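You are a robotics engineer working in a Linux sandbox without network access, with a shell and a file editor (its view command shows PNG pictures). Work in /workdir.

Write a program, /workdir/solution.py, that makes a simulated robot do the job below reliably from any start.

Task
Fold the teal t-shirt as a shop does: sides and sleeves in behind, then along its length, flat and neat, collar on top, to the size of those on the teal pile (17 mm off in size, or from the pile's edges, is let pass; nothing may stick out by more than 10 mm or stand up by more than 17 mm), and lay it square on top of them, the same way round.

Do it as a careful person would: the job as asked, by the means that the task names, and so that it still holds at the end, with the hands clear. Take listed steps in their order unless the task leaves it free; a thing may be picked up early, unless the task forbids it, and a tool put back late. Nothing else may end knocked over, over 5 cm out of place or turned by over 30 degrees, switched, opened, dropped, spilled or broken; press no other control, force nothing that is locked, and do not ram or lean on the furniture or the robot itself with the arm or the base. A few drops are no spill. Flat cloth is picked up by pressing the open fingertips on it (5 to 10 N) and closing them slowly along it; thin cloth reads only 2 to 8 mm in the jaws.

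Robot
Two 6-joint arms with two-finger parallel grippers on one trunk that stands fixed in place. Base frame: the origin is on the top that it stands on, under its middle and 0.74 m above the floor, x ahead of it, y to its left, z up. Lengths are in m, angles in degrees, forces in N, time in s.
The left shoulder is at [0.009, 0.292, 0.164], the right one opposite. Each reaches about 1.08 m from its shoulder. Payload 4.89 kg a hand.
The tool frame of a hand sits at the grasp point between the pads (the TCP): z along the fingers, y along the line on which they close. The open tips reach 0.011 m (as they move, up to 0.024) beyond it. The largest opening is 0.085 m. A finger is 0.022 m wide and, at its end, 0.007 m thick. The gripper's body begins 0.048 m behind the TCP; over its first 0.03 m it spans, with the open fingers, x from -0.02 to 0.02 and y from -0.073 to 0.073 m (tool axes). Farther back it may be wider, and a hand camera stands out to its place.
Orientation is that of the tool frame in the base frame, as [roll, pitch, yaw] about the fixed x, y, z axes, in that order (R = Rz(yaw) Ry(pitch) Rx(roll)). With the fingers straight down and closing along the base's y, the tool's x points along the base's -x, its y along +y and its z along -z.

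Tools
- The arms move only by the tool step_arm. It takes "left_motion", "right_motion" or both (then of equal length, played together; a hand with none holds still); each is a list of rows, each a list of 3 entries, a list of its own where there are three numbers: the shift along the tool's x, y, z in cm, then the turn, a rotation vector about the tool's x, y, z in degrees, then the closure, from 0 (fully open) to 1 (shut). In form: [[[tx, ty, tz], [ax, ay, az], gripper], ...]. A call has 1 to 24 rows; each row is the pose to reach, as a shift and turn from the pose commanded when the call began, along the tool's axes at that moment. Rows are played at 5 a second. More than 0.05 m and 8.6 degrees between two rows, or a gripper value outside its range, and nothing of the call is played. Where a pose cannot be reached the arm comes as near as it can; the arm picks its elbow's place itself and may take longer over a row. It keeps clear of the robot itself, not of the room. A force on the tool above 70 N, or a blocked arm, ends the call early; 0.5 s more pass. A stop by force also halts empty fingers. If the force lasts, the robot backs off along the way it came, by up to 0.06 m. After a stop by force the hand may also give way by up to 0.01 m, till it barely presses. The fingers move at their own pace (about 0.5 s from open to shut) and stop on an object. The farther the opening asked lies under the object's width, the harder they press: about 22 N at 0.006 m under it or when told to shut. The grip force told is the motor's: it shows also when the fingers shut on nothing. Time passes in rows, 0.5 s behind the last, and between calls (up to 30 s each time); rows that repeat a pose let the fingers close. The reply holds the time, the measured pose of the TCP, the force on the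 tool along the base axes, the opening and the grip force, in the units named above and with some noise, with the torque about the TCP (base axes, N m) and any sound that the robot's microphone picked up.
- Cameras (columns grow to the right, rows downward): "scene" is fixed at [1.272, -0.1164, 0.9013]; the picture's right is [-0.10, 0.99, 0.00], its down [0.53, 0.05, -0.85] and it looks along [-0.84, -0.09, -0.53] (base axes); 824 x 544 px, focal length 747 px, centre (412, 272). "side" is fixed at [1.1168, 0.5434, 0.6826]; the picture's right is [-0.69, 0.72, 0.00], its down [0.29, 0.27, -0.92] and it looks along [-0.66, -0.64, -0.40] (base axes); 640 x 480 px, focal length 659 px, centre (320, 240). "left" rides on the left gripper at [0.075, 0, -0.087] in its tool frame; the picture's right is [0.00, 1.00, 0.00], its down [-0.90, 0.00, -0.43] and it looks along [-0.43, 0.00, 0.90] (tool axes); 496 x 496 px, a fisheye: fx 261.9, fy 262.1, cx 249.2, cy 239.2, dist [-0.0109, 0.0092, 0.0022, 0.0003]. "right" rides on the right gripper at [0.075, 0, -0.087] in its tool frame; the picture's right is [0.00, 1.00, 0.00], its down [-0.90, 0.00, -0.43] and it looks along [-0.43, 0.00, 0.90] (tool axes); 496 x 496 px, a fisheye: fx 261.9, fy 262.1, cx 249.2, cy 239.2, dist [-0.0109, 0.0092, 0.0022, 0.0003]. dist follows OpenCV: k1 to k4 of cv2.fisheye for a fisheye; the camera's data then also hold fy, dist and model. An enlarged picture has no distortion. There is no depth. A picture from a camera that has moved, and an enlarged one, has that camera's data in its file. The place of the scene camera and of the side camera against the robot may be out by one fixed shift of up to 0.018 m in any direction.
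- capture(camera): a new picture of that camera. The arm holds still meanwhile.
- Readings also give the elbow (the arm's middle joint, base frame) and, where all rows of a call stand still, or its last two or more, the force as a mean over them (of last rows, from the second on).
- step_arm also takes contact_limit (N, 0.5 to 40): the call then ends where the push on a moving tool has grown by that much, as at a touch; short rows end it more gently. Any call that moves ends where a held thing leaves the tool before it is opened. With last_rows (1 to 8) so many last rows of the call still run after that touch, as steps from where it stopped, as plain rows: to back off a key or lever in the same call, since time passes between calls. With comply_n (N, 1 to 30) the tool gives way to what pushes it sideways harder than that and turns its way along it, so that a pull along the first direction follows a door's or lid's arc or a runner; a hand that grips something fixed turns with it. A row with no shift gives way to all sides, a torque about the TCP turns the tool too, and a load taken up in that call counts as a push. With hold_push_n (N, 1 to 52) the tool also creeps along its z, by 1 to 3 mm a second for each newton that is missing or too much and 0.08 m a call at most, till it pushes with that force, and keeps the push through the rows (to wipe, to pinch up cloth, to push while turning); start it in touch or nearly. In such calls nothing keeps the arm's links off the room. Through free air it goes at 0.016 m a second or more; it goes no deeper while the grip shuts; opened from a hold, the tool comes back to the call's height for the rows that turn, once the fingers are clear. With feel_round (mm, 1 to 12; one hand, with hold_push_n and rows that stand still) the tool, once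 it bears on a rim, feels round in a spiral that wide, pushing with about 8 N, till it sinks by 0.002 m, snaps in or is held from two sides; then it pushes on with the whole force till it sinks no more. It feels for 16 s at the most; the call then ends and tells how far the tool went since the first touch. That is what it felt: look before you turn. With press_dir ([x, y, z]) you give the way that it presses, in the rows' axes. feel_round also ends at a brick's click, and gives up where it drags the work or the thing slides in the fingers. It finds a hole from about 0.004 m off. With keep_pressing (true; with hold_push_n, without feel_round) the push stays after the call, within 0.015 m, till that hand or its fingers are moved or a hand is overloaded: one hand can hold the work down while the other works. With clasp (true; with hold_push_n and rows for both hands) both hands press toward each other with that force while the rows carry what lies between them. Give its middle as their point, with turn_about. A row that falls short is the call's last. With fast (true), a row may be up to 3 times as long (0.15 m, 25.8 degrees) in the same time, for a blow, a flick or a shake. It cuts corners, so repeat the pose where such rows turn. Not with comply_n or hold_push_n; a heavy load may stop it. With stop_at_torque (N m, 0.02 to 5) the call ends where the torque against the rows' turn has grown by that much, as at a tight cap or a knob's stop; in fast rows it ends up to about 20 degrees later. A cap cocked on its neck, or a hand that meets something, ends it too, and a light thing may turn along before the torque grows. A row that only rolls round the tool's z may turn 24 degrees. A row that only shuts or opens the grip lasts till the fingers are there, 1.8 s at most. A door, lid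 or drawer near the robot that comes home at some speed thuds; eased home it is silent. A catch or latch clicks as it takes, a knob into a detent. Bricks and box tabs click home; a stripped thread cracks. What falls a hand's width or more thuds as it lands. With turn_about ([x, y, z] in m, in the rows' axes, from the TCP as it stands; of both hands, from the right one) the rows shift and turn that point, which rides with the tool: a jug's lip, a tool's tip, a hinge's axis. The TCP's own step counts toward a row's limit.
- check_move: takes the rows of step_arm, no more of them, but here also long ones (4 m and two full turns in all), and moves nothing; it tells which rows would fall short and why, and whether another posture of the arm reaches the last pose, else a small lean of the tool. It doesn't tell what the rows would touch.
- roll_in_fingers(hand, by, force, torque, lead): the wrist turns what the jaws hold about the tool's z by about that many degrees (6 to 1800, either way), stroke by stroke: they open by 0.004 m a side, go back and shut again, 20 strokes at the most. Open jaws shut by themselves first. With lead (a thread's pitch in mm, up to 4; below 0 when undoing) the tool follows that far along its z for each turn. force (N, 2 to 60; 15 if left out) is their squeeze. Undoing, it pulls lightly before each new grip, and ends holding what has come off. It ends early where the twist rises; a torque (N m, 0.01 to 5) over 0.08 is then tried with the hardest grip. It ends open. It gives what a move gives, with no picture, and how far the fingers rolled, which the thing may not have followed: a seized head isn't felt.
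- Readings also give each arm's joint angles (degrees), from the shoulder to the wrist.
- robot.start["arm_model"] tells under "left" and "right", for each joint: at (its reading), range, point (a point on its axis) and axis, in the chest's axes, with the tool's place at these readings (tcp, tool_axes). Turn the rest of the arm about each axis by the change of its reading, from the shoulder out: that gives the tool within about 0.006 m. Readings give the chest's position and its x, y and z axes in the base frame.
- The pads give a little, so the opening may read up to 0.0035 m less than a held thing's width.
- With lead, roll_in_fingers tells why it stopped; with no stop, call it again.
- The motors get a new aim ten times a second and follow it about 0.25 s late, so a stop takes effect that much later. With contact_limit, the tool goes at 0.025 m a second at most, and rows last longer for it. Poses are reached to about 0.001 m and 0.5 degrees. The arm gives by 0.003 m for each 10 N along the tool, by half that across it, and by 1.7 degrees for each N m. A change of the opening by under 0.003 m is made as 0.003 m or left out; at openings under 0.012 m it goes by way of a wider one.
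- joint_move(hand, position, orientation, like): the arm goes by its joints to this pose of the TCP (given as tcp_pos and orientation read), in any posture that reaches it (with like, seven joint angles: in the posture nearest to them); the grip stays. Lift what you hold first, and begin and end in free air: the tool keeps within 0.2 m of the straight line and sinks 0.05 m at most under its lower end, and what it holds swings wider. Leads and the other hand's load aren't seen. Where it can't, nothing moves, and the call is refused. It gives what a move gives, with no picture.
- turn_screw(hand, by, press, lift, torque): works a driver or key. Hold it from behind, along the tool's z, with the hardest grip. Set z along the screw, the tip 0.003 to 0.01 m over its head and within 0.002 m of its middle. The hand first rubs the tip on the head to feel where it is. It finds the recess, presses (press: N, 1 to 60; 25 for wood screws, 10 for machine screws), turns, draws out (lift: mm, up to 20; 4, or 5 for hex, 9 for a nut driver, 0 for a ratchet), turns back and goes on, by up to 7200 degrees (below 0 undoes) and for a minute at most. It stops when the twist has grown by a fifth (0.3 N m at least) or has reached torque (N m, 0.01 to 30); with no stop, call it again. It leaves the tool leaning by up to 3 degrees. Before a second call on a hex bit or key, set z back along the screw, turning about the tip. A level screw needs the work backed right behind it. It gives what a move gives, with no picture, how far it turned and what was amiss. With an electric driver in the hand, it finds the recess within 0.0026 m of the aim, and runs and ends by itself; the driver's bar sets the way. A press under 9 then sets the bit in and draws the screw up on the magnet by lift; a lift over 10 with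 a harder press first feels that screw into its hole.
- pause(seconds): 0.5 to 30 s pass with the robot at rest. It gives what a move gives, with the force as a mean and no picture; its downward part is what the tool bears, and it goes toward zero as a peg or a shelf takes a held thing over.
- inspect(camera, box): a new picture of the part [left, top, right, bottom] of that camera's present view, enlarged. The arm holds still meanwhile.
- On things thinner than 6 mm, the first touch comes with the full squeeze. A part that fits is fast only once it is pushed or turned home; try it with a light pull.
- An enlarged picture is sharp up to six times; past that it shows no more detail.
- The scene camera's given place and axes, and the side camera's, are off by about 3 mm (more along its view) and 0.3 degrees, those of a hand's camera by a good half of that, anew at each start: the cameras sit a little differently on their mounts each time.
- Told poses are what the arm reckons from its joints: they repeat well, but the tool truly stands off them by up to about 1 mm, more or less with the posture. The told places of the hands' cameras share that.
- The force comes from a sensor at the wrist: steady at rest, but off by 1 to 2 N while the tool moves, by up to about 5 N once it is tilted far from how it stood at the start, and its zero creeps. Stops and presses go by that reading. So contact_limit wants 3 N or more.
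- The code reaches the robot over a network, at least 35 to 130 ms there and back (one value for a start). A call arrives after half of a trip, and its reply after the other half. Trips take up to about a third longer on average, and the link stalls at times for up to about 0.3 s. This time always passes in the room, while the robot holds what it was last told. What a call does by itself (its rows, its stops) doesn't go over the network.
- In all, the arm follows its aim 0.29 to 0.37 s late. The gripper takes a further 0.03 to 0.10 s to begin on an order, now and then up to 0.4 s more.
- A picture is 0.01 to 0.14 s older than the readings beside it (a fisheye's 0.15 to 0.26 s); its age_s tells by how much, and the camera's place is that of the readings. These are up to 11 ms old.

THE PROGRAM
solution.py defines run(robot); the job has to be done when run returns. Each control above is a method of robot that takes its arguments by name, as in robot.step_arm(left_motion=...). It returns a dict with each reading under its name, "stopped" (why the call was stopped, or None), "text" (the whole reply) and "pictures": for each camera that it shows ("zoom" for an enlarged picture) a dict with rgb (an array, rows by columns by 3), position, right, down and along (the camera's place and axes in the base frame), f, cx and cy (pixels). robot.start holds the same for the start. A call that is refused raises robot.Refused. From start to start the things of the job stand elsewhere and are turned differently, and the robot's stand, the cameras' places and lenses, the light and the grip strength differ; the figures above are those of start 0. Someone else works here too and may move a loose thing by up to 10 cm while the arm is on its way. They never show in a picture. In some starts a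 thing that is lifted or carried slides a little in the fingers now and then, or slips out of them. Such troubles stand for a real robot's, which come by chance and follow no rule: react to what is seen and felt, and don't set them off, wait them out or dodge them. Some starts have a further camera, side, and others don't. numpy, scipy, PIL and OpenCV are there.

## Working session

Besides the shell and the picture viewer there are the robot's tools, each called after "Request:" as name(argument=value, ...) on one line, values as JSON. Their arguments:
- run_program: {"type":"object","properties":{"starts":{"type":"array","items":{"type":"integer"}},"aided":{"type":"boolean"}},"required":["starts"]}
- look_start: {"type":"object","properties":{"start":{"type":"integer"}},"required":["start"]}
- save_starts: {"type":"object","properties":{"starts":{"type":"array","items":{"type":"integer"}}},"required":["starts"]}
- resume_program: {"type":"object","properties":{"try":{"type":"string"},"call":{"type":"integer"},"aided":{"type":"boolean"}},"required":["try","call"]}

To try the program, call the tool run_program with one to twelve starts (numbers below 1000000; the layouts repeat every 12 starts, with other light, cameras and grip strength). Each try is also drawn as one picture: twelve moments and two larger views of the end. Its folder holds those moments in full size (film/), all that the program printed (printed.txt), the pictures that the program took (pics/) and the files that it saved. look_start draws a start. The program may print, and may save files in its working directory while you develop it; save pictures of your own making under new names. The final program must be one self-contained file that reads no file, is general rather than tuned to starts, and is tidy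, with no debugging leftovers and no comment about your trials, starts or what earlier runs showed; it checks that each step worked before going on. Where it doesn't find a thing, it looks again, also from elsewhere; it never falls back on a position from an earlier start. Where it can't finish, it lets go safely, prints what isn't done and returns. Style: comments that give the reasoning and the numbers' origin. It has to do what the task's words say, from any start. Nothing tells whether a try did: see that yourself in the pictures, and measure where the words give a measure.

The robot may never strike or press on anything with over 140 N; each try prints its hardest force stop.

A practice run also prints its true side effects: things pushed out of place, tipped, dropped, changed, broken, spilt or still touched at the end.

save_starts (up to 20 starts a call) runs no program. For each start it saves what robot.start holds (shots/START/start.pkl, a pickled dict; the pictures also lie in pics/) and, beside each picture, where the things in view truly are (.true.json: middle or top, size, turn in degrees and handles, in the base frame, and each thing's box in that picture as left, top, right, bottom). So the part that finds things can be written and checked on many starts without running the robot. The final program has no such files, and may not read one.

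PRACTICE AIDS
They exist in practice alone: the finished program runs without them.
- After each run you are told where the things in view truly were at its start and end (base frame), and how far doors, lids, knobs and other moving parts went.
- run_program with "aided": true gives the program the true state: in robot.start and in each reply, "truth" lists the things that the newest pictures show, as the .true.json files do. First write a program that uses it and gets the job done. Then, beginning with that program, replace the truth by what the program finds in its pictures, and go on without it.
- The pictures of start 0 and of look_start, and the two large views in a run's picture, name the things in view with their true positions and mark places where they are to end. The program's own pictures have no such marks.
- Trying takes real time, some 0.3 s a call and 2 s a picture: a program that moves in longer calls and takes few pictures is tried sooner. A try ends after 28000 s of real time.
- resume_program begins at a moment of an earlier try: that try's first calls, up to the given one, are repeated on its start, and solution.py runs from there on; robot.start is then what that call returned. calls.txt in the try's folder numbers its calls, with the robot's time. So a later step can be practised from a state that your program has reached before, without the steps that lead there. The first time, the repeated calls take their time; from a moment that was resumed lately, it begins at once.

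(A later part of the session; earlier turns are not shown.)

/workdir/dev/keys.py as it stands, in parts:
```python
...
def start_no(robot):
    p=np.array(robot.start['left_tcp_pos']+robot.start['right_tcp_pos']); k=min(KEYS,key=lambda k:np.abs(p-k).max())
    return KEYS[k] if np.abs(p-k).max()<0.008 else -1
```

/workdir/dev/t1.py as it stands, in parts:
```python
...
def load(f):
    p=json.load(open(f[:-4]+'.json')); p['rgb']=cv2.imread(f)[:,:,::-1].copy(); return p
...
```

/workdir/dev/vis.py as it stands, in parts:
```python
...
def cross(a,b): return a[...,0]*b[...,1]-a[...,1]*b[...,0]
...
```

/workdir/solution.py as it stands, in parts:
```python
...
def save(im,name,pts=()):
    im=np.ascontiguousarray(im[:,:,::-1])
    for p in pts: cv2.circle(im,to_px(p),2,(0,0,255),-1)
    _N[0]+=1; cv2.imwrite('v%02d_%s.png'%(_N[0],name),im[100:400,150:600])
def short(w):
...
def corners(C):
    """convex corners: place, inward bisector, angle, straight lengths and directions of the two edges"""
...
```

```bash
cd /workdir; mkdir -p src; cat > src/arm.py <<'E'
import numpy as np, cv2, time, pickle
from scipy.spatial.transform import Rotation as Rot
def log(*a):
    def f(x):
        if isinstance(x,(np.ndarray,float,np.floating)): return str(np.round(x,3).tolist())
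        if isinstance(x,(list,tuple)): return '('+' '.join(map(f,x))+')'
        return str(x)
    with open('log.txt','a') as o: o.write(' '.join(map(f,a))+'\n')
HANDS=('left','right'); SIDE={'left':1,'right':-1}; OTHER={'left':'right','right':'left'}
TIP=0.024; UP=np.array([0,0,1.])
def unit(v): v=np.asarray(v,float); return v/np.maximum(np.linalg.norm(v,axis=-1,keepdims=True),1e-9)
def norm(v): return np.linalg.norm(v,axis=-1)
def pose(p,yaw=0,lean=(0,0),w=0.0): return np.array([p[0],p[1],p[2],yaw,lean[0],lean[1],w],float)
def axes(Q):
    c,s=np.cos(np.radians(Q[...,3])),np.sin(np.radians(Q[...,3])); o=0*c
    R=np.stack([np.stack([-c,-s,o],-1),np.stack([-s,c,o],-1),np.stack([o,o,o-1],-1)],-2)
    v=np.radians(np.stack([Q[...,5],-Q[...,4],o],-1))
    return Rot.from_rotvec(v.reshape(-1,3)).as_matrix().reshape(R.shape)@R
def tcp(q): R=axes(q); return q[:3]-TIP*R[:,2],R
def short(w): return 0.057-np.sqrt(0.057**2-(max(w,0.01)/2-0.005)**2)
RADII=np.array([.105,.09,.08,.09,.055,.05,.052,.048,.028,.015,.025,.025])
def gap(a,b):
    u=a[...,1,:]-a[...,0,:]; v=b[...,1,:]-b[...,0,:]; w=a[...,0,:]-b[...,0,:]
    dot=lambda p,q:np.einsum('...k,...k->...',p,q)
    A,B,C,D,E=dot(u,u)+1e-9,dot(u,v),dot(v,v)+1e-9,dot(u,w),dot(v,w)
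    s=np.clip((B*E-C*D)/(A*C-B*B+1e-12),0,1); t=np.clip((B*s+E)/C,0,1); s=np.clip((B*t-D)/A,0,1)
    return norm(w+s[...,None]*u-t[...,None]*v)
OWN=np.array([(i,j) for i in range(3) for j in range(5,12) if (i,j)!=(0,5) and (i,j)!=(1,5) and (i,j)!=(2,5)]+[(4,j) for j in(10,11)]).T
MAST=np.array([[0.0,0,0],[-0.06,0,1.0]])
def arm(h,Q):
    """capsules of the arm for poses Q (n,7), and how far each pose breaks the arm's own limits"""
    R=axes(Q); M=np.array([1,SIDE[h],1.]); x,y,z=(R[...,k]*M for k in range(3)); T=Q[:,:3]*M
    B=np.array([0.06,0.42,0.164])+0*T; C=T-0.266*z; r=norm((C-B)[:,:2])
    phi=np.arctan2((C-B)[:,1],(C-B)[:,0])+np.arcsin(np.minimum(1,0.1335/r))
    u=np.stack([np.cos(phi),np.sin(phi),0*r],-1); n=np.cross(UP,u)
    a=np.cross(z,n); sa=norm(a); a=unit(a); W=C-0.1*a
    du,dz=((W-B)*u).sum(-1),(W-B)[:,2]; d=np.hypot(du,dz)
    q3=np.arccos(np.clip((d*d-0.425**2-0.392**2)/(2*0.425*0.392),-1,1)); q2=np.arctan2(du,dz)-np.arctan2(0.392*np.sin(q3),0.425+0.392*np.cos(q3))
    E=B+0.425*(u*np.sin(q2)[:,None]+UP*np.cos(q2)[:,None]); half=(0.04+0.1*Q[:,6:7])*y; jaw=Q[:,6:7]/2*y
    S=np.stack([np.stack(k,1) for k in[(B-0.16*UP,B+0.01*UP),(B,B-0.16*n),(B-0.138*n,E-0.138*n),(E-0.02*n,E-0.15*n),(E-0.007*n,W+0.127*n),(W+0.13*n,W),(W-0.01*a,C),(C-0.02*z,C+0.13*z),
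        (T-0.09*z-half,T-0.09*z+half),(T-0.03*z-jaw,T-0.03*z+jaw),(T-0.115*z+0.075*x,T-0.13*z+0.03*x),(T-0.14*z-0.05*x,T-0.14*z)]],1)*M
    over=np.c_[RADII[OWN[0]]+RADII[OWN[1]]-gap(S[:,OWN[0]],S[:,OWN[1]]),
        0.145-gap(S[:,0],S[:,5]),
        RADII[2:]+0.02-gap(S[:,2:],MAST),
        -0.15-S[:,2:5,:,0].min(-1), S[:,4:,:,0].max(-1)+RADII[4:]-0.69,
        (RADII+0.004-S[:,:,:,2].min(-1))[:,[5,6,7,8,10,11]],
        0.18-r,d-0.79,0.16-d,(0.4-sa)*0.2,(np.abs(SIDE[h]*Q[:,3]-np.degrees(phi))-155)*0.002,(norm(Q[:,4:6])-62)*0.003]
    return S,(np.maximum(over,0)**2).sum(1)
def between(L,R):
    return (np.maximum(RADII[:,None]+RADII-gap(L[:,:,None],R[:,None]),0)**2).sum((1,2))
def strain(Q):
    (L,a),(R,b)=arm('left',Q['left']),arm('right',Q['right'])
    return np.sqrt(a+b+between(L,R))
def relax(Q,free,hold):
    """lean the hands in `free` as little as will keep the rows Q clear; hold (n,) is 0 where a row is fixed"""
    n=len(hold); var=[(h,k) for h in free for k in(4,5)]; i=np.arange(n)
    K=np.maximum(0,1-np.abs(i[:,None]-i)/5.0)
    for it in range(25):
        V=strain(Q); bad=np.where((V>0.001)&(hold>0))[0]
        if not len(bad): break
        P={h:np.tile(Q[h][bad],(len(var),1,1)) for h in HANDS}
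        for j,(h,k) in enumerate(var): P[h][j,:,k]+=0.5
        G=(strain({h:P[h].reshape(-1,7) for h in HANDS}).reshape(len(var),-1)-V[bad]).T/0.5
        step=-unit(G)*np.minimum(6,(V[bad]+0.002)/np.maximum(norm(G),1e-5))[:,None]
        Wt=K[:,bad]*(V[bad]/V[bad].max()); D=(Wt@step)/np.maximum(Wt.sum(1),1e-9)[:,None]*K[:,bad].max(1)[:,None]*hold[:,None]
        for j,(h,k) in enumerate(var): Q[h][:,k]+=D[:,j]
    return strain(Q)[hold>0].max(initial=0)
class Blocked(Exception): pass
class Bot:
    def __init__(s,robot):
        s.r=robot; s.last=robot.start; s.cmd={}; s.q={}; s.seen=robot.start.get('truth')
        for h in HANDS: s.sync(h,min(0.085,s.last[h+'_gripper_width']) if s.last[h+'_gripper_width']>0.02 else 0)
    def sync(s,h,w=None):
        p=np.array(s.last[h+'_tcp_pos'],float); R=Rot.from_euler('xyz',s.last[h+'_orientation'],degrees=True).as_matrix()
        s.cmd[h]=(p,R); z=R[:,2]; lean=unit(z[:2])*np.degrees(np.arccos(np.clip(-z[2],-1,1)))
        x=cv2.Rodrigues(np.radians([-lean[1],lean[0],0.]))[0]@R[:,0]; yaw=np.degrees(np.arctan2(-x[1],-x[0]))
        J=s.last[h+'_joint angles']; ref=SIDE[h]*(J[6]-J[0]); yaw=(yaw-ref+180)%360-180+ref
        s.q[h]=pose(p+TIP*z,yaw,lean,s.q[h][6] if w is None else w)
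    def pos(s,h): return s.q[h][:3].copy()
    def force(s,h): return np.array(s.last[h+'_contact_force'],float)
    def width(s,h): return s.last[h+'_gripper_width']
    def plan(s,ways,step=0.047,pin=0):
        ways={h:np.atleast_2d(np.array(v,float)) for h,v in ways.items()}; n=max(map(len,ways.values())); free=list(ways)
        ways={h:np.vstack([s.q[h],*ways.get(h,[]),*[ways.get(h,[s.q[h]])[-1]]*(n-len(ways.get(h,[])))]) for h in HANDS}
        Q={h:[s.q[h]] for h in HANDS}; marks=[0]
        for i in range(n):
            k=int(np.ceil(max(1e-3,*(max(norm(v[i+1,:3]-v[i,:3])/np.broadcast_to(step,n)[i],norm(v[i+1,3:6]-v[i,3:6])/8.4) for v in ways.values()))))
            for h,v in ways.items(): Q[h]+=[np.r_[(v[i]+(v[i+1]-v[i])*j/k)[:6],v[i+1,6]] for j in range(1,k+1)]
            marks.append(marks[-1]+k)
        Q={h:np.array(v) for h,v in Q.items()}; i=np.arange(marks[-1]+1)
        hold=np.minimum(1,i/1.5)
        if pin: hold=np.minimum(hold,np.clip((marks[-pin]-i)/1.5,0,1))
        return Q,free,relax(Q,free,hold)
    def move(s,step=0.047,pin=0,kw={},**ways):
        t=time.time(); Q,free,worst=s.plan(ways,step,pin)
        if worst>0.002: log('STRAIN',worst,{h:np.round(Q[h][strain(Q).argmax()],3).tolist() for h in HANDS})
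        if worst>0.02: raise Blocked('no clear way')
        rows={h:[] for h in free}; prev={h:s.cmd[h] for h in free}
        for i in range(1,len(Q['left'])):
            T={h:tcp(Q[h][i]) for h in free}; rv={h:Rot.from_matrix(prev[h][1].T@T[h][1]).as_rotvec() for h in free}
            m=int(np.ceil(max(1e-3,*(max(norm(T[h][0]-prev[h][0])/0.0497,np.degrees(norm(rv[h]))/8.55) for h in free))))
            for h in free: rows[h]+=[(prev[h][0]+(T[h][0]-prev[h][0])*k/m,prev[h][1]@Rot.from_rotvec(rv[h]*k/m).as_matrix(),Q[h][i,6]) for k in range(1,m+1)]
            prev=T
        tp=time.time()-t
        for i in range(0,len(rows[free[0]]),24):
            a={}
            for h in free:
                p0,R0=s.cmd[h]; part=rows[h][i:i+24]
                a[h+'_motion']=[[(100*R0.T@(p-p0)).tolist(),Rot.from_matrix(R0.T@R).as_rotvec(degrees=True).tolist(),float(np.clip(1-w/0.085,0,1))] for p,R,w in part]
                s.cmd[h]=part[-1][:2]; s.q[h][6]=part[-1][2]
            t=time.time(); L=s.last=s.r.step_arm(**a,**kw); s.seen=L.get('truth') or s.seen
            err=max(norm(s.cmd[h][0]-L[h+'_tcp_pos']) for h in free)
            log('  step',len(part),'plan %.2f real %.1f'%(tp,time.time()-t),'clock',L['clock'],L['stopped'],'err %.3f'%err,*[(h[0],Q[h][-1][:6],s.force(h),s.width(h)) for h in free])
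            if err>0.012: log('TEXT',[l for l in L['text'].split('\n') if 'short' in l])
            if L['stopped'] or 'hold_push_n' in kw or err>0.02:
                for h in free: s.sync(h)
                return not L['stopped'] and err<=0.02
        for h in free: s.q[h]=Q[h][-1].copy()
        return True
    def at(s,h,p=None,yaw=None,lean=None,w=None,dz=0):
        q=s.q[h].copy()
        if p is not None: q[:len(p)]=p
        if yaw is not None: q[3]=yaw
        if lean is not None: q[4:6]=lean
        if w is not None: q[6]=w
        q[2]+=dz
        return q
    def cap(s,c,box=None):
        r=s.r.capture(camera=c) if box is None else s.r.inspect(camera=c,box=box)
        s.seen=r.get('truth') or s.seen
        return next(iter(r['pictures'].values()))
    def truth(s,name='teal t-shirt'):
        for x in s.seen or []:
            if x['name']==name: return x
    def tt(s,label=''):
        t=s.truth(); log('TRUTH',label,t and [t.get(k) for k in('own_corners','neck','top_z','lies_open')]); return t
def grips(h,p,v,spread=40,w=0.04,like=None):
    """poses that pinch at p with the jaws closing within spread of v, cheapest first"""
    yaw0=np.degrees(np.arctan2(v[1],v[0]))-90
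    off,turn,tilt=(g.ravel() for g in np.meshgrid(np.linspace(-spread,spread,9),[-360,-180,0,180,360],np.arange(-48,49,6.0)))
    yaw=yaw0+off+turn; Q=np.tile(pose([p[0],p[1],0],w=w),(len(yaw),1)); Q[:,3]=yaw
    Q[:,4],Q[:,5]=tilt*np.cos(np.radians(yaw)),tilt*np.sin(np.radians(yaw)); Q[:,2]=0.011*np.abs(np.sin(np.radians(tilt)))
    cost=(off/25)**2+(tilt/22)**2+((yaw-(-30*SIDE[h] if like is None else like))/130)**2
    k=np.where(np.abs(yaw)<230)[0]; k=k[arm(h,Q[k])[1]+arm(h,Q[k]+[0,0,0.06,0,0,0,0])[1]<1e-6]; k=k[np.argsort(cost[k])]
    return Q[k],cost[k]
def choose(b,spots):
    """spots: hand -> arguments of grips; the cheapest poses that clear the other arm"""
    G={h:grips(h,*spots[h]) if h in spots else (b.q[h][None],np.zeros(1)) for h in HANDS}
    G={h:(Q[:60],c[:60]) for h,(Q,c) in G.items()}; S={h:arm(h,G[h][0])[0] for h in HANDS if len(G[h][0])}
    if len(S)<2: return None
    total=G['left'][1][:,None]+G['right'][1]; order=np.argsort(total.ravel())
    for k in range(0,len(order),200):
        i,j=np.unravel_index(order[k:k+200],total.shape); ok=np.where(between(S['left'][i],S['right'][j])<1e-6)[0]
        if len(ok): return {h:G[h][0][n[ok[0]]] for h,n in zip(HANDS,(i,j)) if h in spots}
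def pinch(b,G,force=7,z0=0.002,over=0.09):
    at=lambda h,z,w: np.r_[G[h][:2],G[h][2]+z-short(w)*np.cos(np.radians(norm(G[h][4:6]))),G[h][3:6],w]
    up=lambda h: b.at(h,w=G[h][6],dz=max(0,over-b.pos(h)[2]))
    b.move(pin=3,**{h:[up(h)]+[at(h,z,G[h][6]) for z in(over,0.015,z0+0.003,z0)] for h in G})
    Z={h:z0+np.clip((b.force(h)[2]-force)/3300,-0.003,0.02) for h in G}
    b.move(pin=2,**{h:[at(h,Z[h],G[h][6]),at(h,Z[h],0)] for h in G})
    log('pinched',[(h,b.width(h)) for h in G])
E
cat > src/see.py <<'E'
def project(pic, P):
    d=np.asarray(P,float)-np.asarray(pic['position'])
    x=d@np.asarray(pic['right']); y=d@np.asarray(pic['down']); z=d@np.asarray(pic['along'])
    if pic.get('model')=='fisheye':
        r=np.hypot(x,y); th=np.arctan2(r,z); k=pic['dist']; t2=th*th
        s=th*(1+t2*(k[0]+t2*(k[1]+t2*(k[2]+t2*k[3]))))/np.maximum(r,1e-9); ok=th<1.08
    else:
        s=1/np.maximum(z,1e-6); ok=z>0.01
    u=pic['cx']+pic['f']*x*s; v=pic['cy']+pic.get('fy',pic['f'])*y*s
    h,w=pic['rgb'].shape[:2]
    return u,v,ok&(u>=0)&(u<=w-1)&(v>=0)&(v<=h-1)
RES=0.002; X0,X1,Y0,Y1=-0.05,0.8,-0.8,0.85
GX,GY=np.meshgrid(np.arange(X1,X0,-RES),np.arange(Y1,Y0,-RES),indexing='ij')
def to_xy(rc): rc=np.asarray(rc,float); return np.stack([X1-rc[...,0]*RES,Y1-rc[...,1]*RES],-1)
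def to_px(xy): return (int(round((Y1-xy[1])/RES)),int(round((X1-xy[0])/RES)))
def top(pic,z=0.004):
    u,v,ok=project(pic,np.stack([GX,GY,np.full_like(GX,z)],-1))
    im=cv2.remap(pic['rgb'],u.astype(np.float32),v.astype(np.float32),cv2.INTER_LINEAR); im[~ok]=0
    return im
_N=[0]
def save(im,name,pts=(),Y=0.1):
    im=np.ascontiguousarray(im[:,:,::-1])
    for p in pts: cv2.circle(im,to_px(p),2,(0,0,255),-1)
    c=to_px((0,Y))[0]
    _N[0]+=1; cv2.imwrite('v%02d_%s.png'%(_N[0],name),im[70:400,c-210:c+210])
def zoom(b,h,pic,pts,m=0.02):
    P=np.array([[p[0]+a,p[1]+c,0.005] for p in pts for a in(-m,m) for c in(-m,m)])
    u,v,_=project(pic,P)
    return b.cap(h,[int(max(0,u.min())),int(max(0,v.min())),int(min(495,u.max())),int(min(495,v.max()))])
E
cat dev/vis.py >> src/see.py; cat dev/keys.py | cut -c1-300 | head; cat > tmp/t.py <<'E'
exec(open('/workdir/src/arm.py').read())
np.set_printoptions(suppress=True,precision=3,linewidth=200)
def test(l,r,yl=-90,yr=90):
    Q={'left':pose(l,yl)[None].copy(),'right':pose(r,yr)[None].copy()}
    t=time.time(); v=relax(Q,HANDS,np.ones(1)); print(l,r,'%.3f'%v,Q['left'][0,3:6],Q['right'][0,3:6],'%.2f'%(time.time()-t))
for Y in(0.0,0.07):
  for x in(0.14,0.17,0.2,0.24):
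    for z in(0.01,0.37):
        test([x,Y+0.22,z],[x,Y-0.22,z]); test([x,Y+0.22,z],[x,Y-0.22,z],0,0)
for x in(0.08,0.12,0.3,0.5): test([x,0.14,0.02],[x,0,0.02],0,0)
for p in([0.12,0.22],[0.16,0.29],[0.2,0.3],[0.08,0.14],[0.2,0.38]):
    t=time.time(); Q,c=grips('left',p,[0,1]); print(p,len(c),Q[:1],c[:1],time.time()-t)
E
python3 tmp/t.py
```

```text
KEYS={(0.56, 0.08, 0.34, 0.58, -0.46, 0.35): 0, (0.47, 0.08, 0.35, 0.56, -0.37, 0.29): 1, (0.46, 0.1, 0.36, 0.54, -0.32, 0.32): 2, (0.38, -0.06, 0.33, 0.38, -0.48, 0.37): 3, (0.53, 0.59, 0.3, 0.39, 0.04, 0.35): 4, (0.47, -0.09, 0.27, 0.42, -0.53, 0.27): 5, (0.52, 0.22, 0.35, 0.52, -0.2, 0.33): 6, (0
def start_no(robot):
    p=np.array(robot.start['left_tcp_pos']+robot.start['right_tcp_pos']); k=min(KEYS,key=lambda k:np.abs(p-k).max())
    return KEYS[k] if np.abs(p-k).max()<0.008 else -1
[0.14, 0.22, 0.01] [0.14, -0.22, 0.01] 0.000 [-90.     -3.204  10.521] [ 90.     -2.834 -10.924] 0.02
[0.14, 0.22, 0.01] [0.14, -0.22, 0.01] 0.000 [ 0.    -3.185 10.528] [  0.     -2.808 -10.931] 0.02
[0.14, 0.22, 0.37] [0.14, -0.22, 0.37] 0.000 [-90.     -7.868  30.029] [ 90.     -7.527 -30.361] 0.03
[0.14, 0.22, 0.37] [0.14, -0.22, 0.37] 0.000 [ 0.    -7.868 30.029] [  0.     -7.527 -30.361] 0.03
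[0.17, 0.22, 0.01] [0.17, -0.22, 0.01] 0.000 [-90.     -3.388   6.145] [90.    -3.12  -6.543] 0.01
[0.17, 0.22, 0.01] [0.17, -0.22, 0.01] 0.000 [ 0.    -3.388  6.145] [ 0.    -3.12  -6.543] 0.01
[0.17, 0.22, 0.37] [0.17, -0.22, 0.37] 0.000 [-90.    -14.967  22.825] [ 90.    -14.708 -23.186] 0.02
[0.17, 0.22, 0.37] [0.17, -0.22, 0.37] 0.000 [  0.    -14.967  22.825] [  0.    -14.708 -23.186] 0.02
[0.2, 0.22, 0.01] [0.2, -0.22, 0.01] 0.000 [-90.     -1.165   1.065] [90.    -0.983 -1.394] 0.01
[0.2, 0.22, 0.01] [0.2, -0.22, 0.01] 0.000 [ 0.    -1.165  1.065] [ 0.    -0.983 -1.394] 0.01
[0.2, 0.22, 0.37] [0.2, -0.22, 0.37] 0.000 [-90.    -16.406  15.372] [ 90.    -16.289 -15.624] 0.02
[0.2, 0.22, 0.37] [0.2, -0.22, 0.37] 0.000 [  0.    -16.406  15.372] [  0.    -16.289 -15.624] 0.02
[0.24, 0.22, 0.01] [0.24, -0.22, 0.01] 0.000 [-90.   0.   0.] [90.  0.  0.] 0.00
[0.24, 0.22, 0.01] [0.24, -0.22, 0.01] 0.000 [0. 0. 0.] [0. 0. 0.] 0.00
[0.24, 0.22, 0.37] [0.24, -0.22, 0.37] 0.000 [-90.    -13.389   7.743] [ 90.    -13.363  -7.9  ] 0.02
[0.24, 0.22, 0.37] [0.24, -0.22, 0.37] 0.000 [  0.    -13.389   7.743] [  0.    -13.363  -7.9  ] 0.01
[0.14, 0.29000000000000004, 0.01] [0.14, -0.15, 0.01] 0.000 [-90.    -13.979  18.545] [90.  0.  0.] 0.01
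[0.14, 0.29000000000000004, 0.01] [0.14, -0.15, 0.01] 0.001 [  0.    -13.908  20.738] [0. 0. 0.] 0.02
[0.14, 0.29000000000000004, 0.37] [0.14, -0.15, 0.37] 0.000 [-90.    -39.336   2.732] [ 90.     -1.407 -16.628] 0.02
[0.14, 0.29000000000000004, 0.37] [0.14, -0.15, 0.37] 0.000 [  0.    -39.336   2.732] [  0.     -1.407 -16.628] 0.02
[0.17, 0.29000000000000004, 0.01] [0.17, -0.15, 0.01] 0.000 [-90.    -12.875  12.437] [90.  0.  0.] 0.01
[0.17, 0.29000000000000004, 0.01] [0.17, -0.15, 0.01] 0.000 [  0.    -13.267  15.579] [0. 0. 0.] 0.02
[0.17, 0.29000000000000004, 0.37] [0.17, -0.15, 0.37] 0.000 [-90.    -32.668   1.367] [ 90.     -4.702 -14.292] 0.02
[0.17, 0.29000000000000004, 0.37] [0.17, -0.15, 0.37] 0.000 [  0.    -32.668   1.367] [  0.     -4.702 -14.292] 0.02
[0.2, 0.29000000000000004, 0.01] [0.2, -0.15, 0.01] 0.000 [-90.     -9.314   7.319] [90.  0.  0.] 0.01
[0.2, 0.29000000000000004, 0.01] [0.2, -0.15, 0.01] 0.000 [ 0.    -9.892  9.199] [0. 0. 0.] 0.01
[0.2, 0.29000000000000004, 0.37] [0.2, -0.15, 0.37] 0.000 [-90.    -26.12    2.315] [ 90.     -6.029 -10.636] 0.02
[0.2, 0.29000000000000004, 0.37] [0.2, -0.15, 0.37] 0.000 [  0.    -26.12    2.315] [  0.     -6.029 -10.636] 0.01
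[0.24, 0.29000000000000004, 0.01] [0.24, -0.15, 0.01] 0.000 [-90.     -4.919   2.744] [90.  0.  0.] 0.01
[0.24, 0.29000000000000004, 0.01] [0.24, -0.15, 0.01] 0.000 [ 0.    -4.902  2.776] [0. 0. 0.] 0.01
[0.24, 0.29000000000000004, 0.37] [0.24, -0.15, 0.37] 0.001 [-90.    -17.893   2.12 ] [90.    -4.359 -4.968] 0.01
[0.24, 0.29000000000000004, 0.37] [0.24, -0.15, 0.37] 0.001 [  0.    -17.893   2.12 ] [ 0.    -4.359 -4.968] 0.01
[0.08, 0.14, 0.02] [0.08, 0, 0.02] 0.000 [0. 0. 0.] [  0.    -15.343   0.54 ] 0.01
[0.12, 0.14, 0.02] [0.12, 0, 0.02] 0.000 [0. 0. 0.] [0. 0. 0.] 0.00
[0.3, 0.14, 0.02] [0.3, 0, 0.02] 0.000 [0. 0. 0.] [0. 0. 0.] 0.00
[0.5, 0.14, 0.02] [0.5, 0, 0.02] 0.000 [0. 0. 0.] [0. 0. 0.] 0.00
[0.12, 0.22] 41 [[  0.12    0.22    0.005 -10.    -29.544   5.209   0.04 ]] [2.043] 0.009972810745239258
[0.16, 0.29] 18 [[  0.16    0.29    0.005 -20.    -28.191  10.261   0.04 ]] [2.505] 0.011049985885620117
[0.2, 0.3] 34 [[  0.2     0.3     0.004   0.    -24.     -0.      0.04 ]] [1.243] 0.010265350341796875
[0.08, 0.14] 141 [[0.08  0.14  0.001 0.    6.    0.    0.04 ]] [0.128] 0.00887918472290039
[0.2, 0.38] 37 [[  0.2     0.38    0.005 -10.    -29.544   5.209   0.04 ]] [2.043] 0.011533498764038086
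```

```bash
cd /workdir; cat > dev/e6.py <<'E'
def inward(C,k):
    i=norm(C-k[:2]).argmin(); return unit(unit(C[(i+14)%len(C)]-C[i])+unit(C[i-14]-C[i])+0.3*unit(C.mean(0)-C[i]))
def arc(b,h,goal,height,n=6,lean=None,z1=0.012):
    q=b.q[h]; out=[]
    for k in range(1,n+1):
        a=np.pi*k/n; t=(1-np.cos(a))/2; t=0.5*t+0.5*k/n; r=q.copy(); r[:2]+=(goal[:2]-q[:2])*t; r[2]=q[2]+(z1-q[2])*t+height*np.sin(a)
        if lean is not None: r[4:6]+=(np.array(lean)-q[4:6])*k/n
        out.append(r)
    return out
def let_go(b,away,w=0.03):
    b.move(**{h:[b.at(h,w=w),b.at(h,w=w)+np.r_[0.015*np.array(v[:2]),0.008,0,0,0,0],b.at(h,w=w)+np.r_[0.03*np.array(v[:2]),0.09,0,0,0,0]] for h,v in away.items()})
def park(h): return pose([0.42,0.42*SIDE[h],0.28],0,w=0.04)
def run(robot):
    try: go(robot)
    except Exception:
        import traceback; log(traceback.format_exc())
def go(robot):
    S=start_no(robot); b=Bot(robot); t=b.tt('start'); c=np.array(t['centre']); k=np.array(t['own_corners'][3])
    lay=S%12; m=-1 if lay in(4,7,9) else 1; front=0.66 if m<0 else 0.5 if lay in(5,6) else 0.55
    H='left' if m>0 else 'right'; O=OTHER[H]; Y=0.13*m
    def look(h,name,near=None,z=True):
        pic=b.cap(h); im=top(pic); C=outline(im,np.array([0.32,Y]) if near is None else near,front-0.01); t=b.tt(name); save(im,name,t['own_corners']+[t['neck']],Y)
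        if z: zoom(b,h,pic,[C.min(0),C.max(0)],0.0)
        return C,np.array(t['own_corners']+[t['neck']])
    def view(h,name,y,x=0.38,z=0.33):
        b.move(**{h:[b.at(h,dz=0.03),pose([x,y,z],0,w=0.04)],OTHER[h]:[b.at(OTHER[h],dz=0.03),park(OTHER[h])]}); return look(h,name)
    b.move(**{O:[park(O)+[0.05,-0.12*m,0,0,0,0,0]],H:[pose([0.4,k[1]*0.6+0.1*m,0.25],0,w=0.04)]})
    pinch(b,choose(b,{H:(k[:2],unit((c-k)[:2]),20)}),over=0.13)
    for it in range(2):
        x=0.36; y0=-0.07*m
        b.move(**{H:[b.at(H,dz=0.2),pose([x,y0,0.56],0)],O:[b.at(O),pose([x,y0-0.33*m,0.3],-90*m*-1,(0,35*m),0.04)]})
        b.move(**{H:[b.at(H)]*3}); b.cap(O); b.tt('hang')
        b.move(step=[0.03,0.04,0.047],**{H:[pose([x,y0+0.02*m,0.5],0),pose([x,y0+0.1*m,0.44],0),pose([x,y0+0.53*m,0.03],0,(0,-20*m))],O:[b.at(O),b.at(O),pose([0.42,y0+0.08*m,0.3],0,w=0.04)]})
        C,K=look(O,'line')
        k=C[norm(C-b.pos(H)[:2]).argmax()]; v=inward(C,k)
        pinch(b,choose(b,{O:(k+v*0.006,v,25)}))
        d=norm(b.pos('left')-b.pos('right'))+0.005; x1=min(front-0.03,0.56); x0=max(0.23,x1-0.31)
        def both(x,z,d,Y,lean=0): return {h:pose([x,Y+s*d/2,z],0,(lean,0)) for h,s in SIDE.items()}
        def way(*ps): return {h:[p[h] for p in ps] for h in HANDS}
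        b.move(**way(both(0.3,0.36,d,Y),both(x0,0.37,d,Y),both(x0,0.37,d,Y),both(x0,0.37,d,Y))); b.cap('scene'); b.tt('diag hung')
        b.move(step=[0.03,0.04],**way(both(x0+0.02,0.29,d,Y,-10),both(x1,0.02,d,Y,-20)))
        b.move(**{O:[b.at(O,w=0.04),b.at(O,w=0.04,dz=0.08),pose([0.38,Y-0.04*m,0.33],0,w=0.04)],H:b.at(H,lean=(-10,-30*m))})
        C,K=look(O,'diag')
        ks=corners(C); log('corners',[(k['p'],k['angle']) for k in ks])
        near=[k for k in ks if norm(k['p']-K[2,:2])<0.025]
        if near: break
    else: return
    k=min(near,key=lambda k:norm(k['p']-K[2,:2]))
    pinch(b,choose(b,{O:(k['p']+k['inward']*0.008,k['inward'],25)}))
    Y=0.07*m; rev=(S//12+S)%2==0; d=0.38; s=-1 if rev else 1
    x0=min(front-0.03,0.55) if rev else min(0.2,max(0.15,front-0.42))
    b.move(**way(both(0.36,0.42,d,Y)))
    f0=b.force('left')-b.force('right')
    for i in range(10):
        d+=0.015; b.move(**both(0.36,0.42,d,Y)); f=b.force('left')-b.force('right')-f0
        log('stretch',d,f,b.truth()['own_corners'])
        if abs(f[1])>4.5: break
    d-=0.01 if S%3 else 0.025
    b.cap('scene'); b.cap('left'); b.cap('right'); b.tt('hung')
    if 'side' in robot.start['pictures']: b.cap('side')
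    b.move(**way(*[both(x0-0.01*s,0.39,d,Y,-20)]*4))
    b.move(step=[0.025,0.035],**way(both(x0+0.015*s,0.325,d,Y,-20),both(x0+0.345*s,0.012,d,Y,-25)))
    let_go(b,{h:(0,SIDE[h]) for h in HANDS})
    C,K=view(H,'flat',Y,z=0.4)
    if b.truth()['lies_open']<0.75: return
    o=(K[0,:2]+K[1,:2])/2; e=unit((K[2,:2]+K[3,:2])/2-o); t=np.array([-e[1],e[0]]); var=(S//2)%3; log('variant',var,'rev',rev)
    def mirror(p,side): return p-2*((p-o)@t-side*0.09)*t
    for hem,sl in((0,3),(1,2)):
        side=np.sign((K[hem,:2]-o)@t); own='left' if side*t[1]>0 else 'right'
        P={'hem':K[hem,:2]-side*t*0.008+e*(0.012 if var!=1 else 0.05),'sleeve':K[sl,:2]-side*t*0.012-e*(0.012 if var!=1 else 0.035)}
        jobs=[{own:'sleeve'},{own:'hem'}] if var==2 else [{own:a,OTHER[own]:c} for a,c in(('hem','sleeve'),('sleeve','hem'))]
        if var!=2: jobs=sorted(jobs,key=lambda j:-P[j[own]][0])
        for job in jobs:
            G=choose(b,{h:(P[n],t,25) for h,n in job.items()}); log('job',job,G and list(G.values()))
            if G is None: continue
            pinch(b,G)
            b.move(step=0.03,**{h:arc(b,h,mirror(P[n],side),0.7*abs((P[n]-o)@t-side*0.09)) for h,n in job.items()})
            b.cap('scene')
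            let_go(b,{h:-side*t for h in job})
            if var!=2: break
        C,K2=view(H,'fold',Y,z=0.4)
    L=((C-o)@e); P={h:o+e*(L[np.abs((C-o)@t-np.sign(t[1])*SIDE[h]*0.072)<0.006].max()-0.012)+t*np.sign(t[1])*SIDE[h]*0.072 for h in HANDS}
    b.move(**{h:pose([0.35,Y+0.15*SIDE[h],0.25],-60*SIDE[h],w=0.04) for h in HANDS})
    G=choose(b,{h:(P[h],e,20,0.04,-90*SIDE[h]) for h in HANDS}); log('length',G and list(G.values())); pinch(b,G)
    b.move(step=0.035,**{h:arc(b,h,P[h]-e*((P[h]-o)@e-0.02),0.13,8,z1=0.02) for h in HANDS}); b.cap('scene')
    let_go(b,{h:-e for h in HANDS})
    C,K2=view(H,'half',Y,z=0.3); b.cap('scene')
    if 'side' in robot.start['pictures']: b.cap('side')
E
sed -i 's/im\[100:400,150:600\]/im/' dev/vs.py; cat dev/vs.py; cat src/arm.py src/see.py dev/keys.py dev/e6.py > solution.py
cat > dev/fake.py <<'E'
"""kinematic stand-in for the robot: checks that the code runs and that rows are legal"""
import pickle,sys,numpy as np,os
from scipy.spatial.transform import Rotation as Rot
class Fake:
    class Refused(Exception): pass
    def __init__(s,n):
        s.start=pickle.load(open(f'/workdir/shots/{n}/start.pkl','rb')); s.state={k:v for k,v in s.start.items() if k!='pictures'}; s.state['stopped']=None; s.state['text']=''
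    def step_arm(s,**k):
        n=0
        for h in('left','right'):
            rows=k.get(h+'_motion')
            if not rows: continue
            n=len(rows); assert 1<=n<=24
            a=np.array([[0,0,0]]+[r[0] for r in rows]); assert np.linalg.norm(np.diff(a,axis=0),axis=1).max()<=5.0001
            R=Rot.from_euler('xyz',s.state[h+'_orientation'],degrees=True)
            s.state[h+'_tcp_pos']=(np.array(s.state[h+'_tcp_pos'])+R.apply(np.array(rows[-1][0])/100)).tolist()
            s.state[h+'_orientation']=(R*Rot.from_rotvec(rows[-1][1],degrees=True)).as_euler('xyz',degrees=True).tolist()
            s.state[h+'_contact_force']=[0,0,7.]
        s.state['clock']+=0.2*n+0.6
        return dict(s.state)
    def capture(s,camera): return dict(pictures={camera:s.start['pictures'].get(camera)})
    def inspect(s,camera,box): return s.capture(camera)
E
cat > tmp/t.py <<'E'
import sys,os,json; sys.path.insert(0,'/workdir/dev'); from fake import *
os.chdir('/workdir/tmp'); exec(open('/workdir/solution.py').read())
for S in range(12):
    if os.path.exists('log.txt'): os.remove('log.txt')
    r=Fake(S); T=[x for f in os.listdir(f'/workdir/shots/{S}/pics') if f.endswith('true.json') for x in (lambda j:j if isinstance(j,list) else j.get('things',[]))(json.load(open(f'/workdir/shots/{S}/pics/'+f))) if x['name']=='teal t-shirt']
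    r.start['truth']=T[:1]; m=-1 if S in(4,7,9) else 1; n=[0]
    def poly(P):
        P=np.array(P); return np.vstack([np.linspace(P[i],P[(i+1)%len(P)],int(norm(P[i]-P[(i+1)%len(P)])/0.002),endpoint=False) for i in range(len(P))])
    def outline(im,near,front):
        n[0]+=1; t=r.start['truth'][0]; M=np.array([1,m])
        if n[0]==1: return poly(np.array([[0.36,0.45],[0.3,0.1],[0.36,-0.05],[0.42,0.1]])*M)
        if n[0]==2:
            t['own_corners'][2]=[0.24,0.06*m,0]; return poly((np.array([[0.5,0.38],[0.24,0.06],[0.5,-0.1]])*M)[::m])
        rev=S%2==0; x0,s=(min(front-0.02,0.55),-1) if rev else (0.15,1); Y=0.07*m
        t['own_corners']=[[x0,Y+0.15,0],[x0,Y-0.15,0],[x0+0.34*s,Y-0.22,0],[x0+0.34*s,Y+0.22,0]]; t['lies_open']=1
        return poly([[x0,Y+0.1],[x0+0.42*s,Y+0.1],[x0+0.42*s,Y-0.1],[x0,Y-0.1]])
    zoom=lambda *a:0; save=lambda *a:0
    run(r); L=open('log.txt').read().split('\n')
    print(S,r.state['clock'],max(float(l.split('plan ')[1].split()[0]) for l in L if 'plan ' in l),[l[:230] for l in L if 'STRAIN' in l or 'Error' in l or 'Blocked' in l or 'None' in l and l.startswith(('job','length')) or 'in go' in l])
E
python3 tmp/t.py
```

```text
import cv2,numpy as np,glob,sys,re
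tag=sys.argv[1]; fx=float(sys.argv[2]) if len(sys.argv)>2 else 1; pat=sys.argv[3] if len(sys.argv)>3 else 'v*.png'
rows=[]
for d in sorted(glob.glob(f'/workdir/runs/{tag}*'),key=lambda d:int(re.findall(r'\d+',d)[-1])):
    fs=sorted(glob.glob(d+'/'+pat))
    if not fs: continue
    ims=[]
    for f in fs:
        im=cv2.resize(cv2.imread(f),None,fx=fx,fy=fx,interpolation=cv2.INTER_AREA); cv2.putText(im,d.split('start')[-1]+' '+f.split('/')[-1][:-4],(3,12),0,0.45,(0,0,255),1); ims.append(im)
    rows.append(np.hstack(ims))
W=max(r.shape[1] for r in rows)
cv2.imwrite('/workdir/tmp/a.png',np.vstack([np.pad(r,((0,0),(0,W-r.shape[1]),(0,0))) for r in rows]))
0 93.79999999999998 0.03 []
1 96.60000000000001 0.03 ["job {'left': 'sleeve', 'right': 'hem'} None"]
2 93.79999999999998 0.05 []
3 1.2000000000000002 0.01 ['  File "<string>", line 257, in go', "TypeError: 'NoneType' object is not iterable"]
4 1.4 0.01 ['  File "<string>", line 257, in go', "TypeError: 'NoneType' object is not iterable"]
5 1.0 0.0 ['  File "<string>", line 257, in go', "TypeError: 'NoneType' object is not iterable"]
6 94.99999999999997 0.1 ["STRAIN 0.015 {'left': [0.125, 0.353, 0.102, 0.0, -52.967, 40.9, 0.03], 'right': [0.125, -0.213, 0.102, 0.0, -33.156, -4.978, 0.03]}", "STRAIN 0.005 {'left': [0.125, 0.353, 0.102, 0.0, -52.967, 40.9, 0.03], 'right': [0.125, -0.213, 0.102, 0.0, -33.156, -4.978, 0.03]}", "job {'left': 'hem', 'right': 'sleeve'} None"]
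7 94.39999999999998 0.03 ["job {'right': 'sleeve', 'left': 'hem'} None"]
8 93.79999999999998 0.04 []
9 95.39999999999998 0.03 []
10 106.79999999999998 0.04 []
11 107.4 0.04 []
```

```bash
cd /workdir; python3 - <<'E'
s=open('dev/e6.py').read()
s=s.replace("H='left' if m>0 else 'right'; O=OTHER[H]; Y=0.13*m","H='left' if m>0 else 'right'; Y=0.13*m\n    if k[1]*m<-0.2: H=OTHER[H]\n    O=OTHER[H]; n=SIDE[H]")
s=s.replace("b.move(**{O:[park(O)+[0.05,-0.12*m,0,0,0,0,0]],H:[pose([0.4,k[1]*0.6+0.1*m,0.25],0,w=0.04)]})","b.move(**{O:[pose([0.45,(-0.54*m if n==m else 0.3*m),0.28],0,w=0.04)],H:[pose([0.4,k[1]*0.6+0.1*m if n==m else k[1],0.25],0,w=0.04)]})")
s=s.replace("x=0.36; y0=-0.07*m","x=0.36; y0=-0.07*m if n==m else 0.3*m; run=0.53 if n==m else 0.39")
s=s.replace("pose([x,y0-0.33*m,0.3],-90*m*-1,(0,35*m),0.04)","pose([x+0.05,y0-0.33*n,0.3],90*n,(0,35*n),0.04)")
s=s.replace("[pose([x,y0+0.02*m,0.5],0),pose([x,y0+0.1*m,0.44],0),pose([x,y0+0.53*m,0.03],0,(0,-20*m))],O:[b.at(O),b.at(O),pose([0.42,y0+0.08*m,0.3],0,w=0.04)]","[pose([x,y0+0.02*n,0.5],0),pose([x,y0+0.1*n,0.44],0),pose([x,y0+run*n,0.56-run],0,(0,-20*n))],O:[b.at(O),b.at(O),pose([0.42,y0+0.08*n,0.3],0,w=0.04)]")
s=s.replace("pose([0.38,Y-0.04*m,0.33],0,w=0.04)],H:b.at(H,lean=(-10,-30*m))","pose([0.38,Y-0.04*n,0.33],0,w=0.04)],H:b.at(H,lean=(-10,-30*n))")
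s=s.replace("Y=0.07*m; rev=(S//12+S)%2==0;","Y=0.07*m; rev=(S//12+S)%2==0 and lay!=6;")
s=s.replace("let_go(b,{h:(0,SIDE[h]) for h in HANDS})","let_go(b,{h:(0.5*rev,0.5*SIDE[h]) for h in HANDS})")
open('dev/e6.py','w').write(s)
E
cat src/arm.py src/see.py dev/keys.py dev/e6.py > solution.py; sed -i 's/rev=S%2==0;/rev=S%2==0 and S!=6;/' tmp/t.py; python3 tmp/t.py
```

```text
0 93.79999999999998 0.04 []
1 96.60000000000001 0.04 ["job {'left': 'sleeve', 'right': 'hem'} None"]
2 93.99999999999999 0.03 []
3 94.59999999999998 0.04 []
4 107.19999999999999 0.05 []
5 108.19999999999999 0.04 []
6 94.8 0.05 ["job {'left': 'sleeve', 'right': 'hem'} None"]
7 94.99999999999997 0.04 ["job {'right': 'sleeve', 'left': 'hem'} None"]
8 93.79999999999998 0.03 []
9 95.39999999999998 0.02 []
10 106.79999999999998 0.03 []
11 107.4 0.03 []
```

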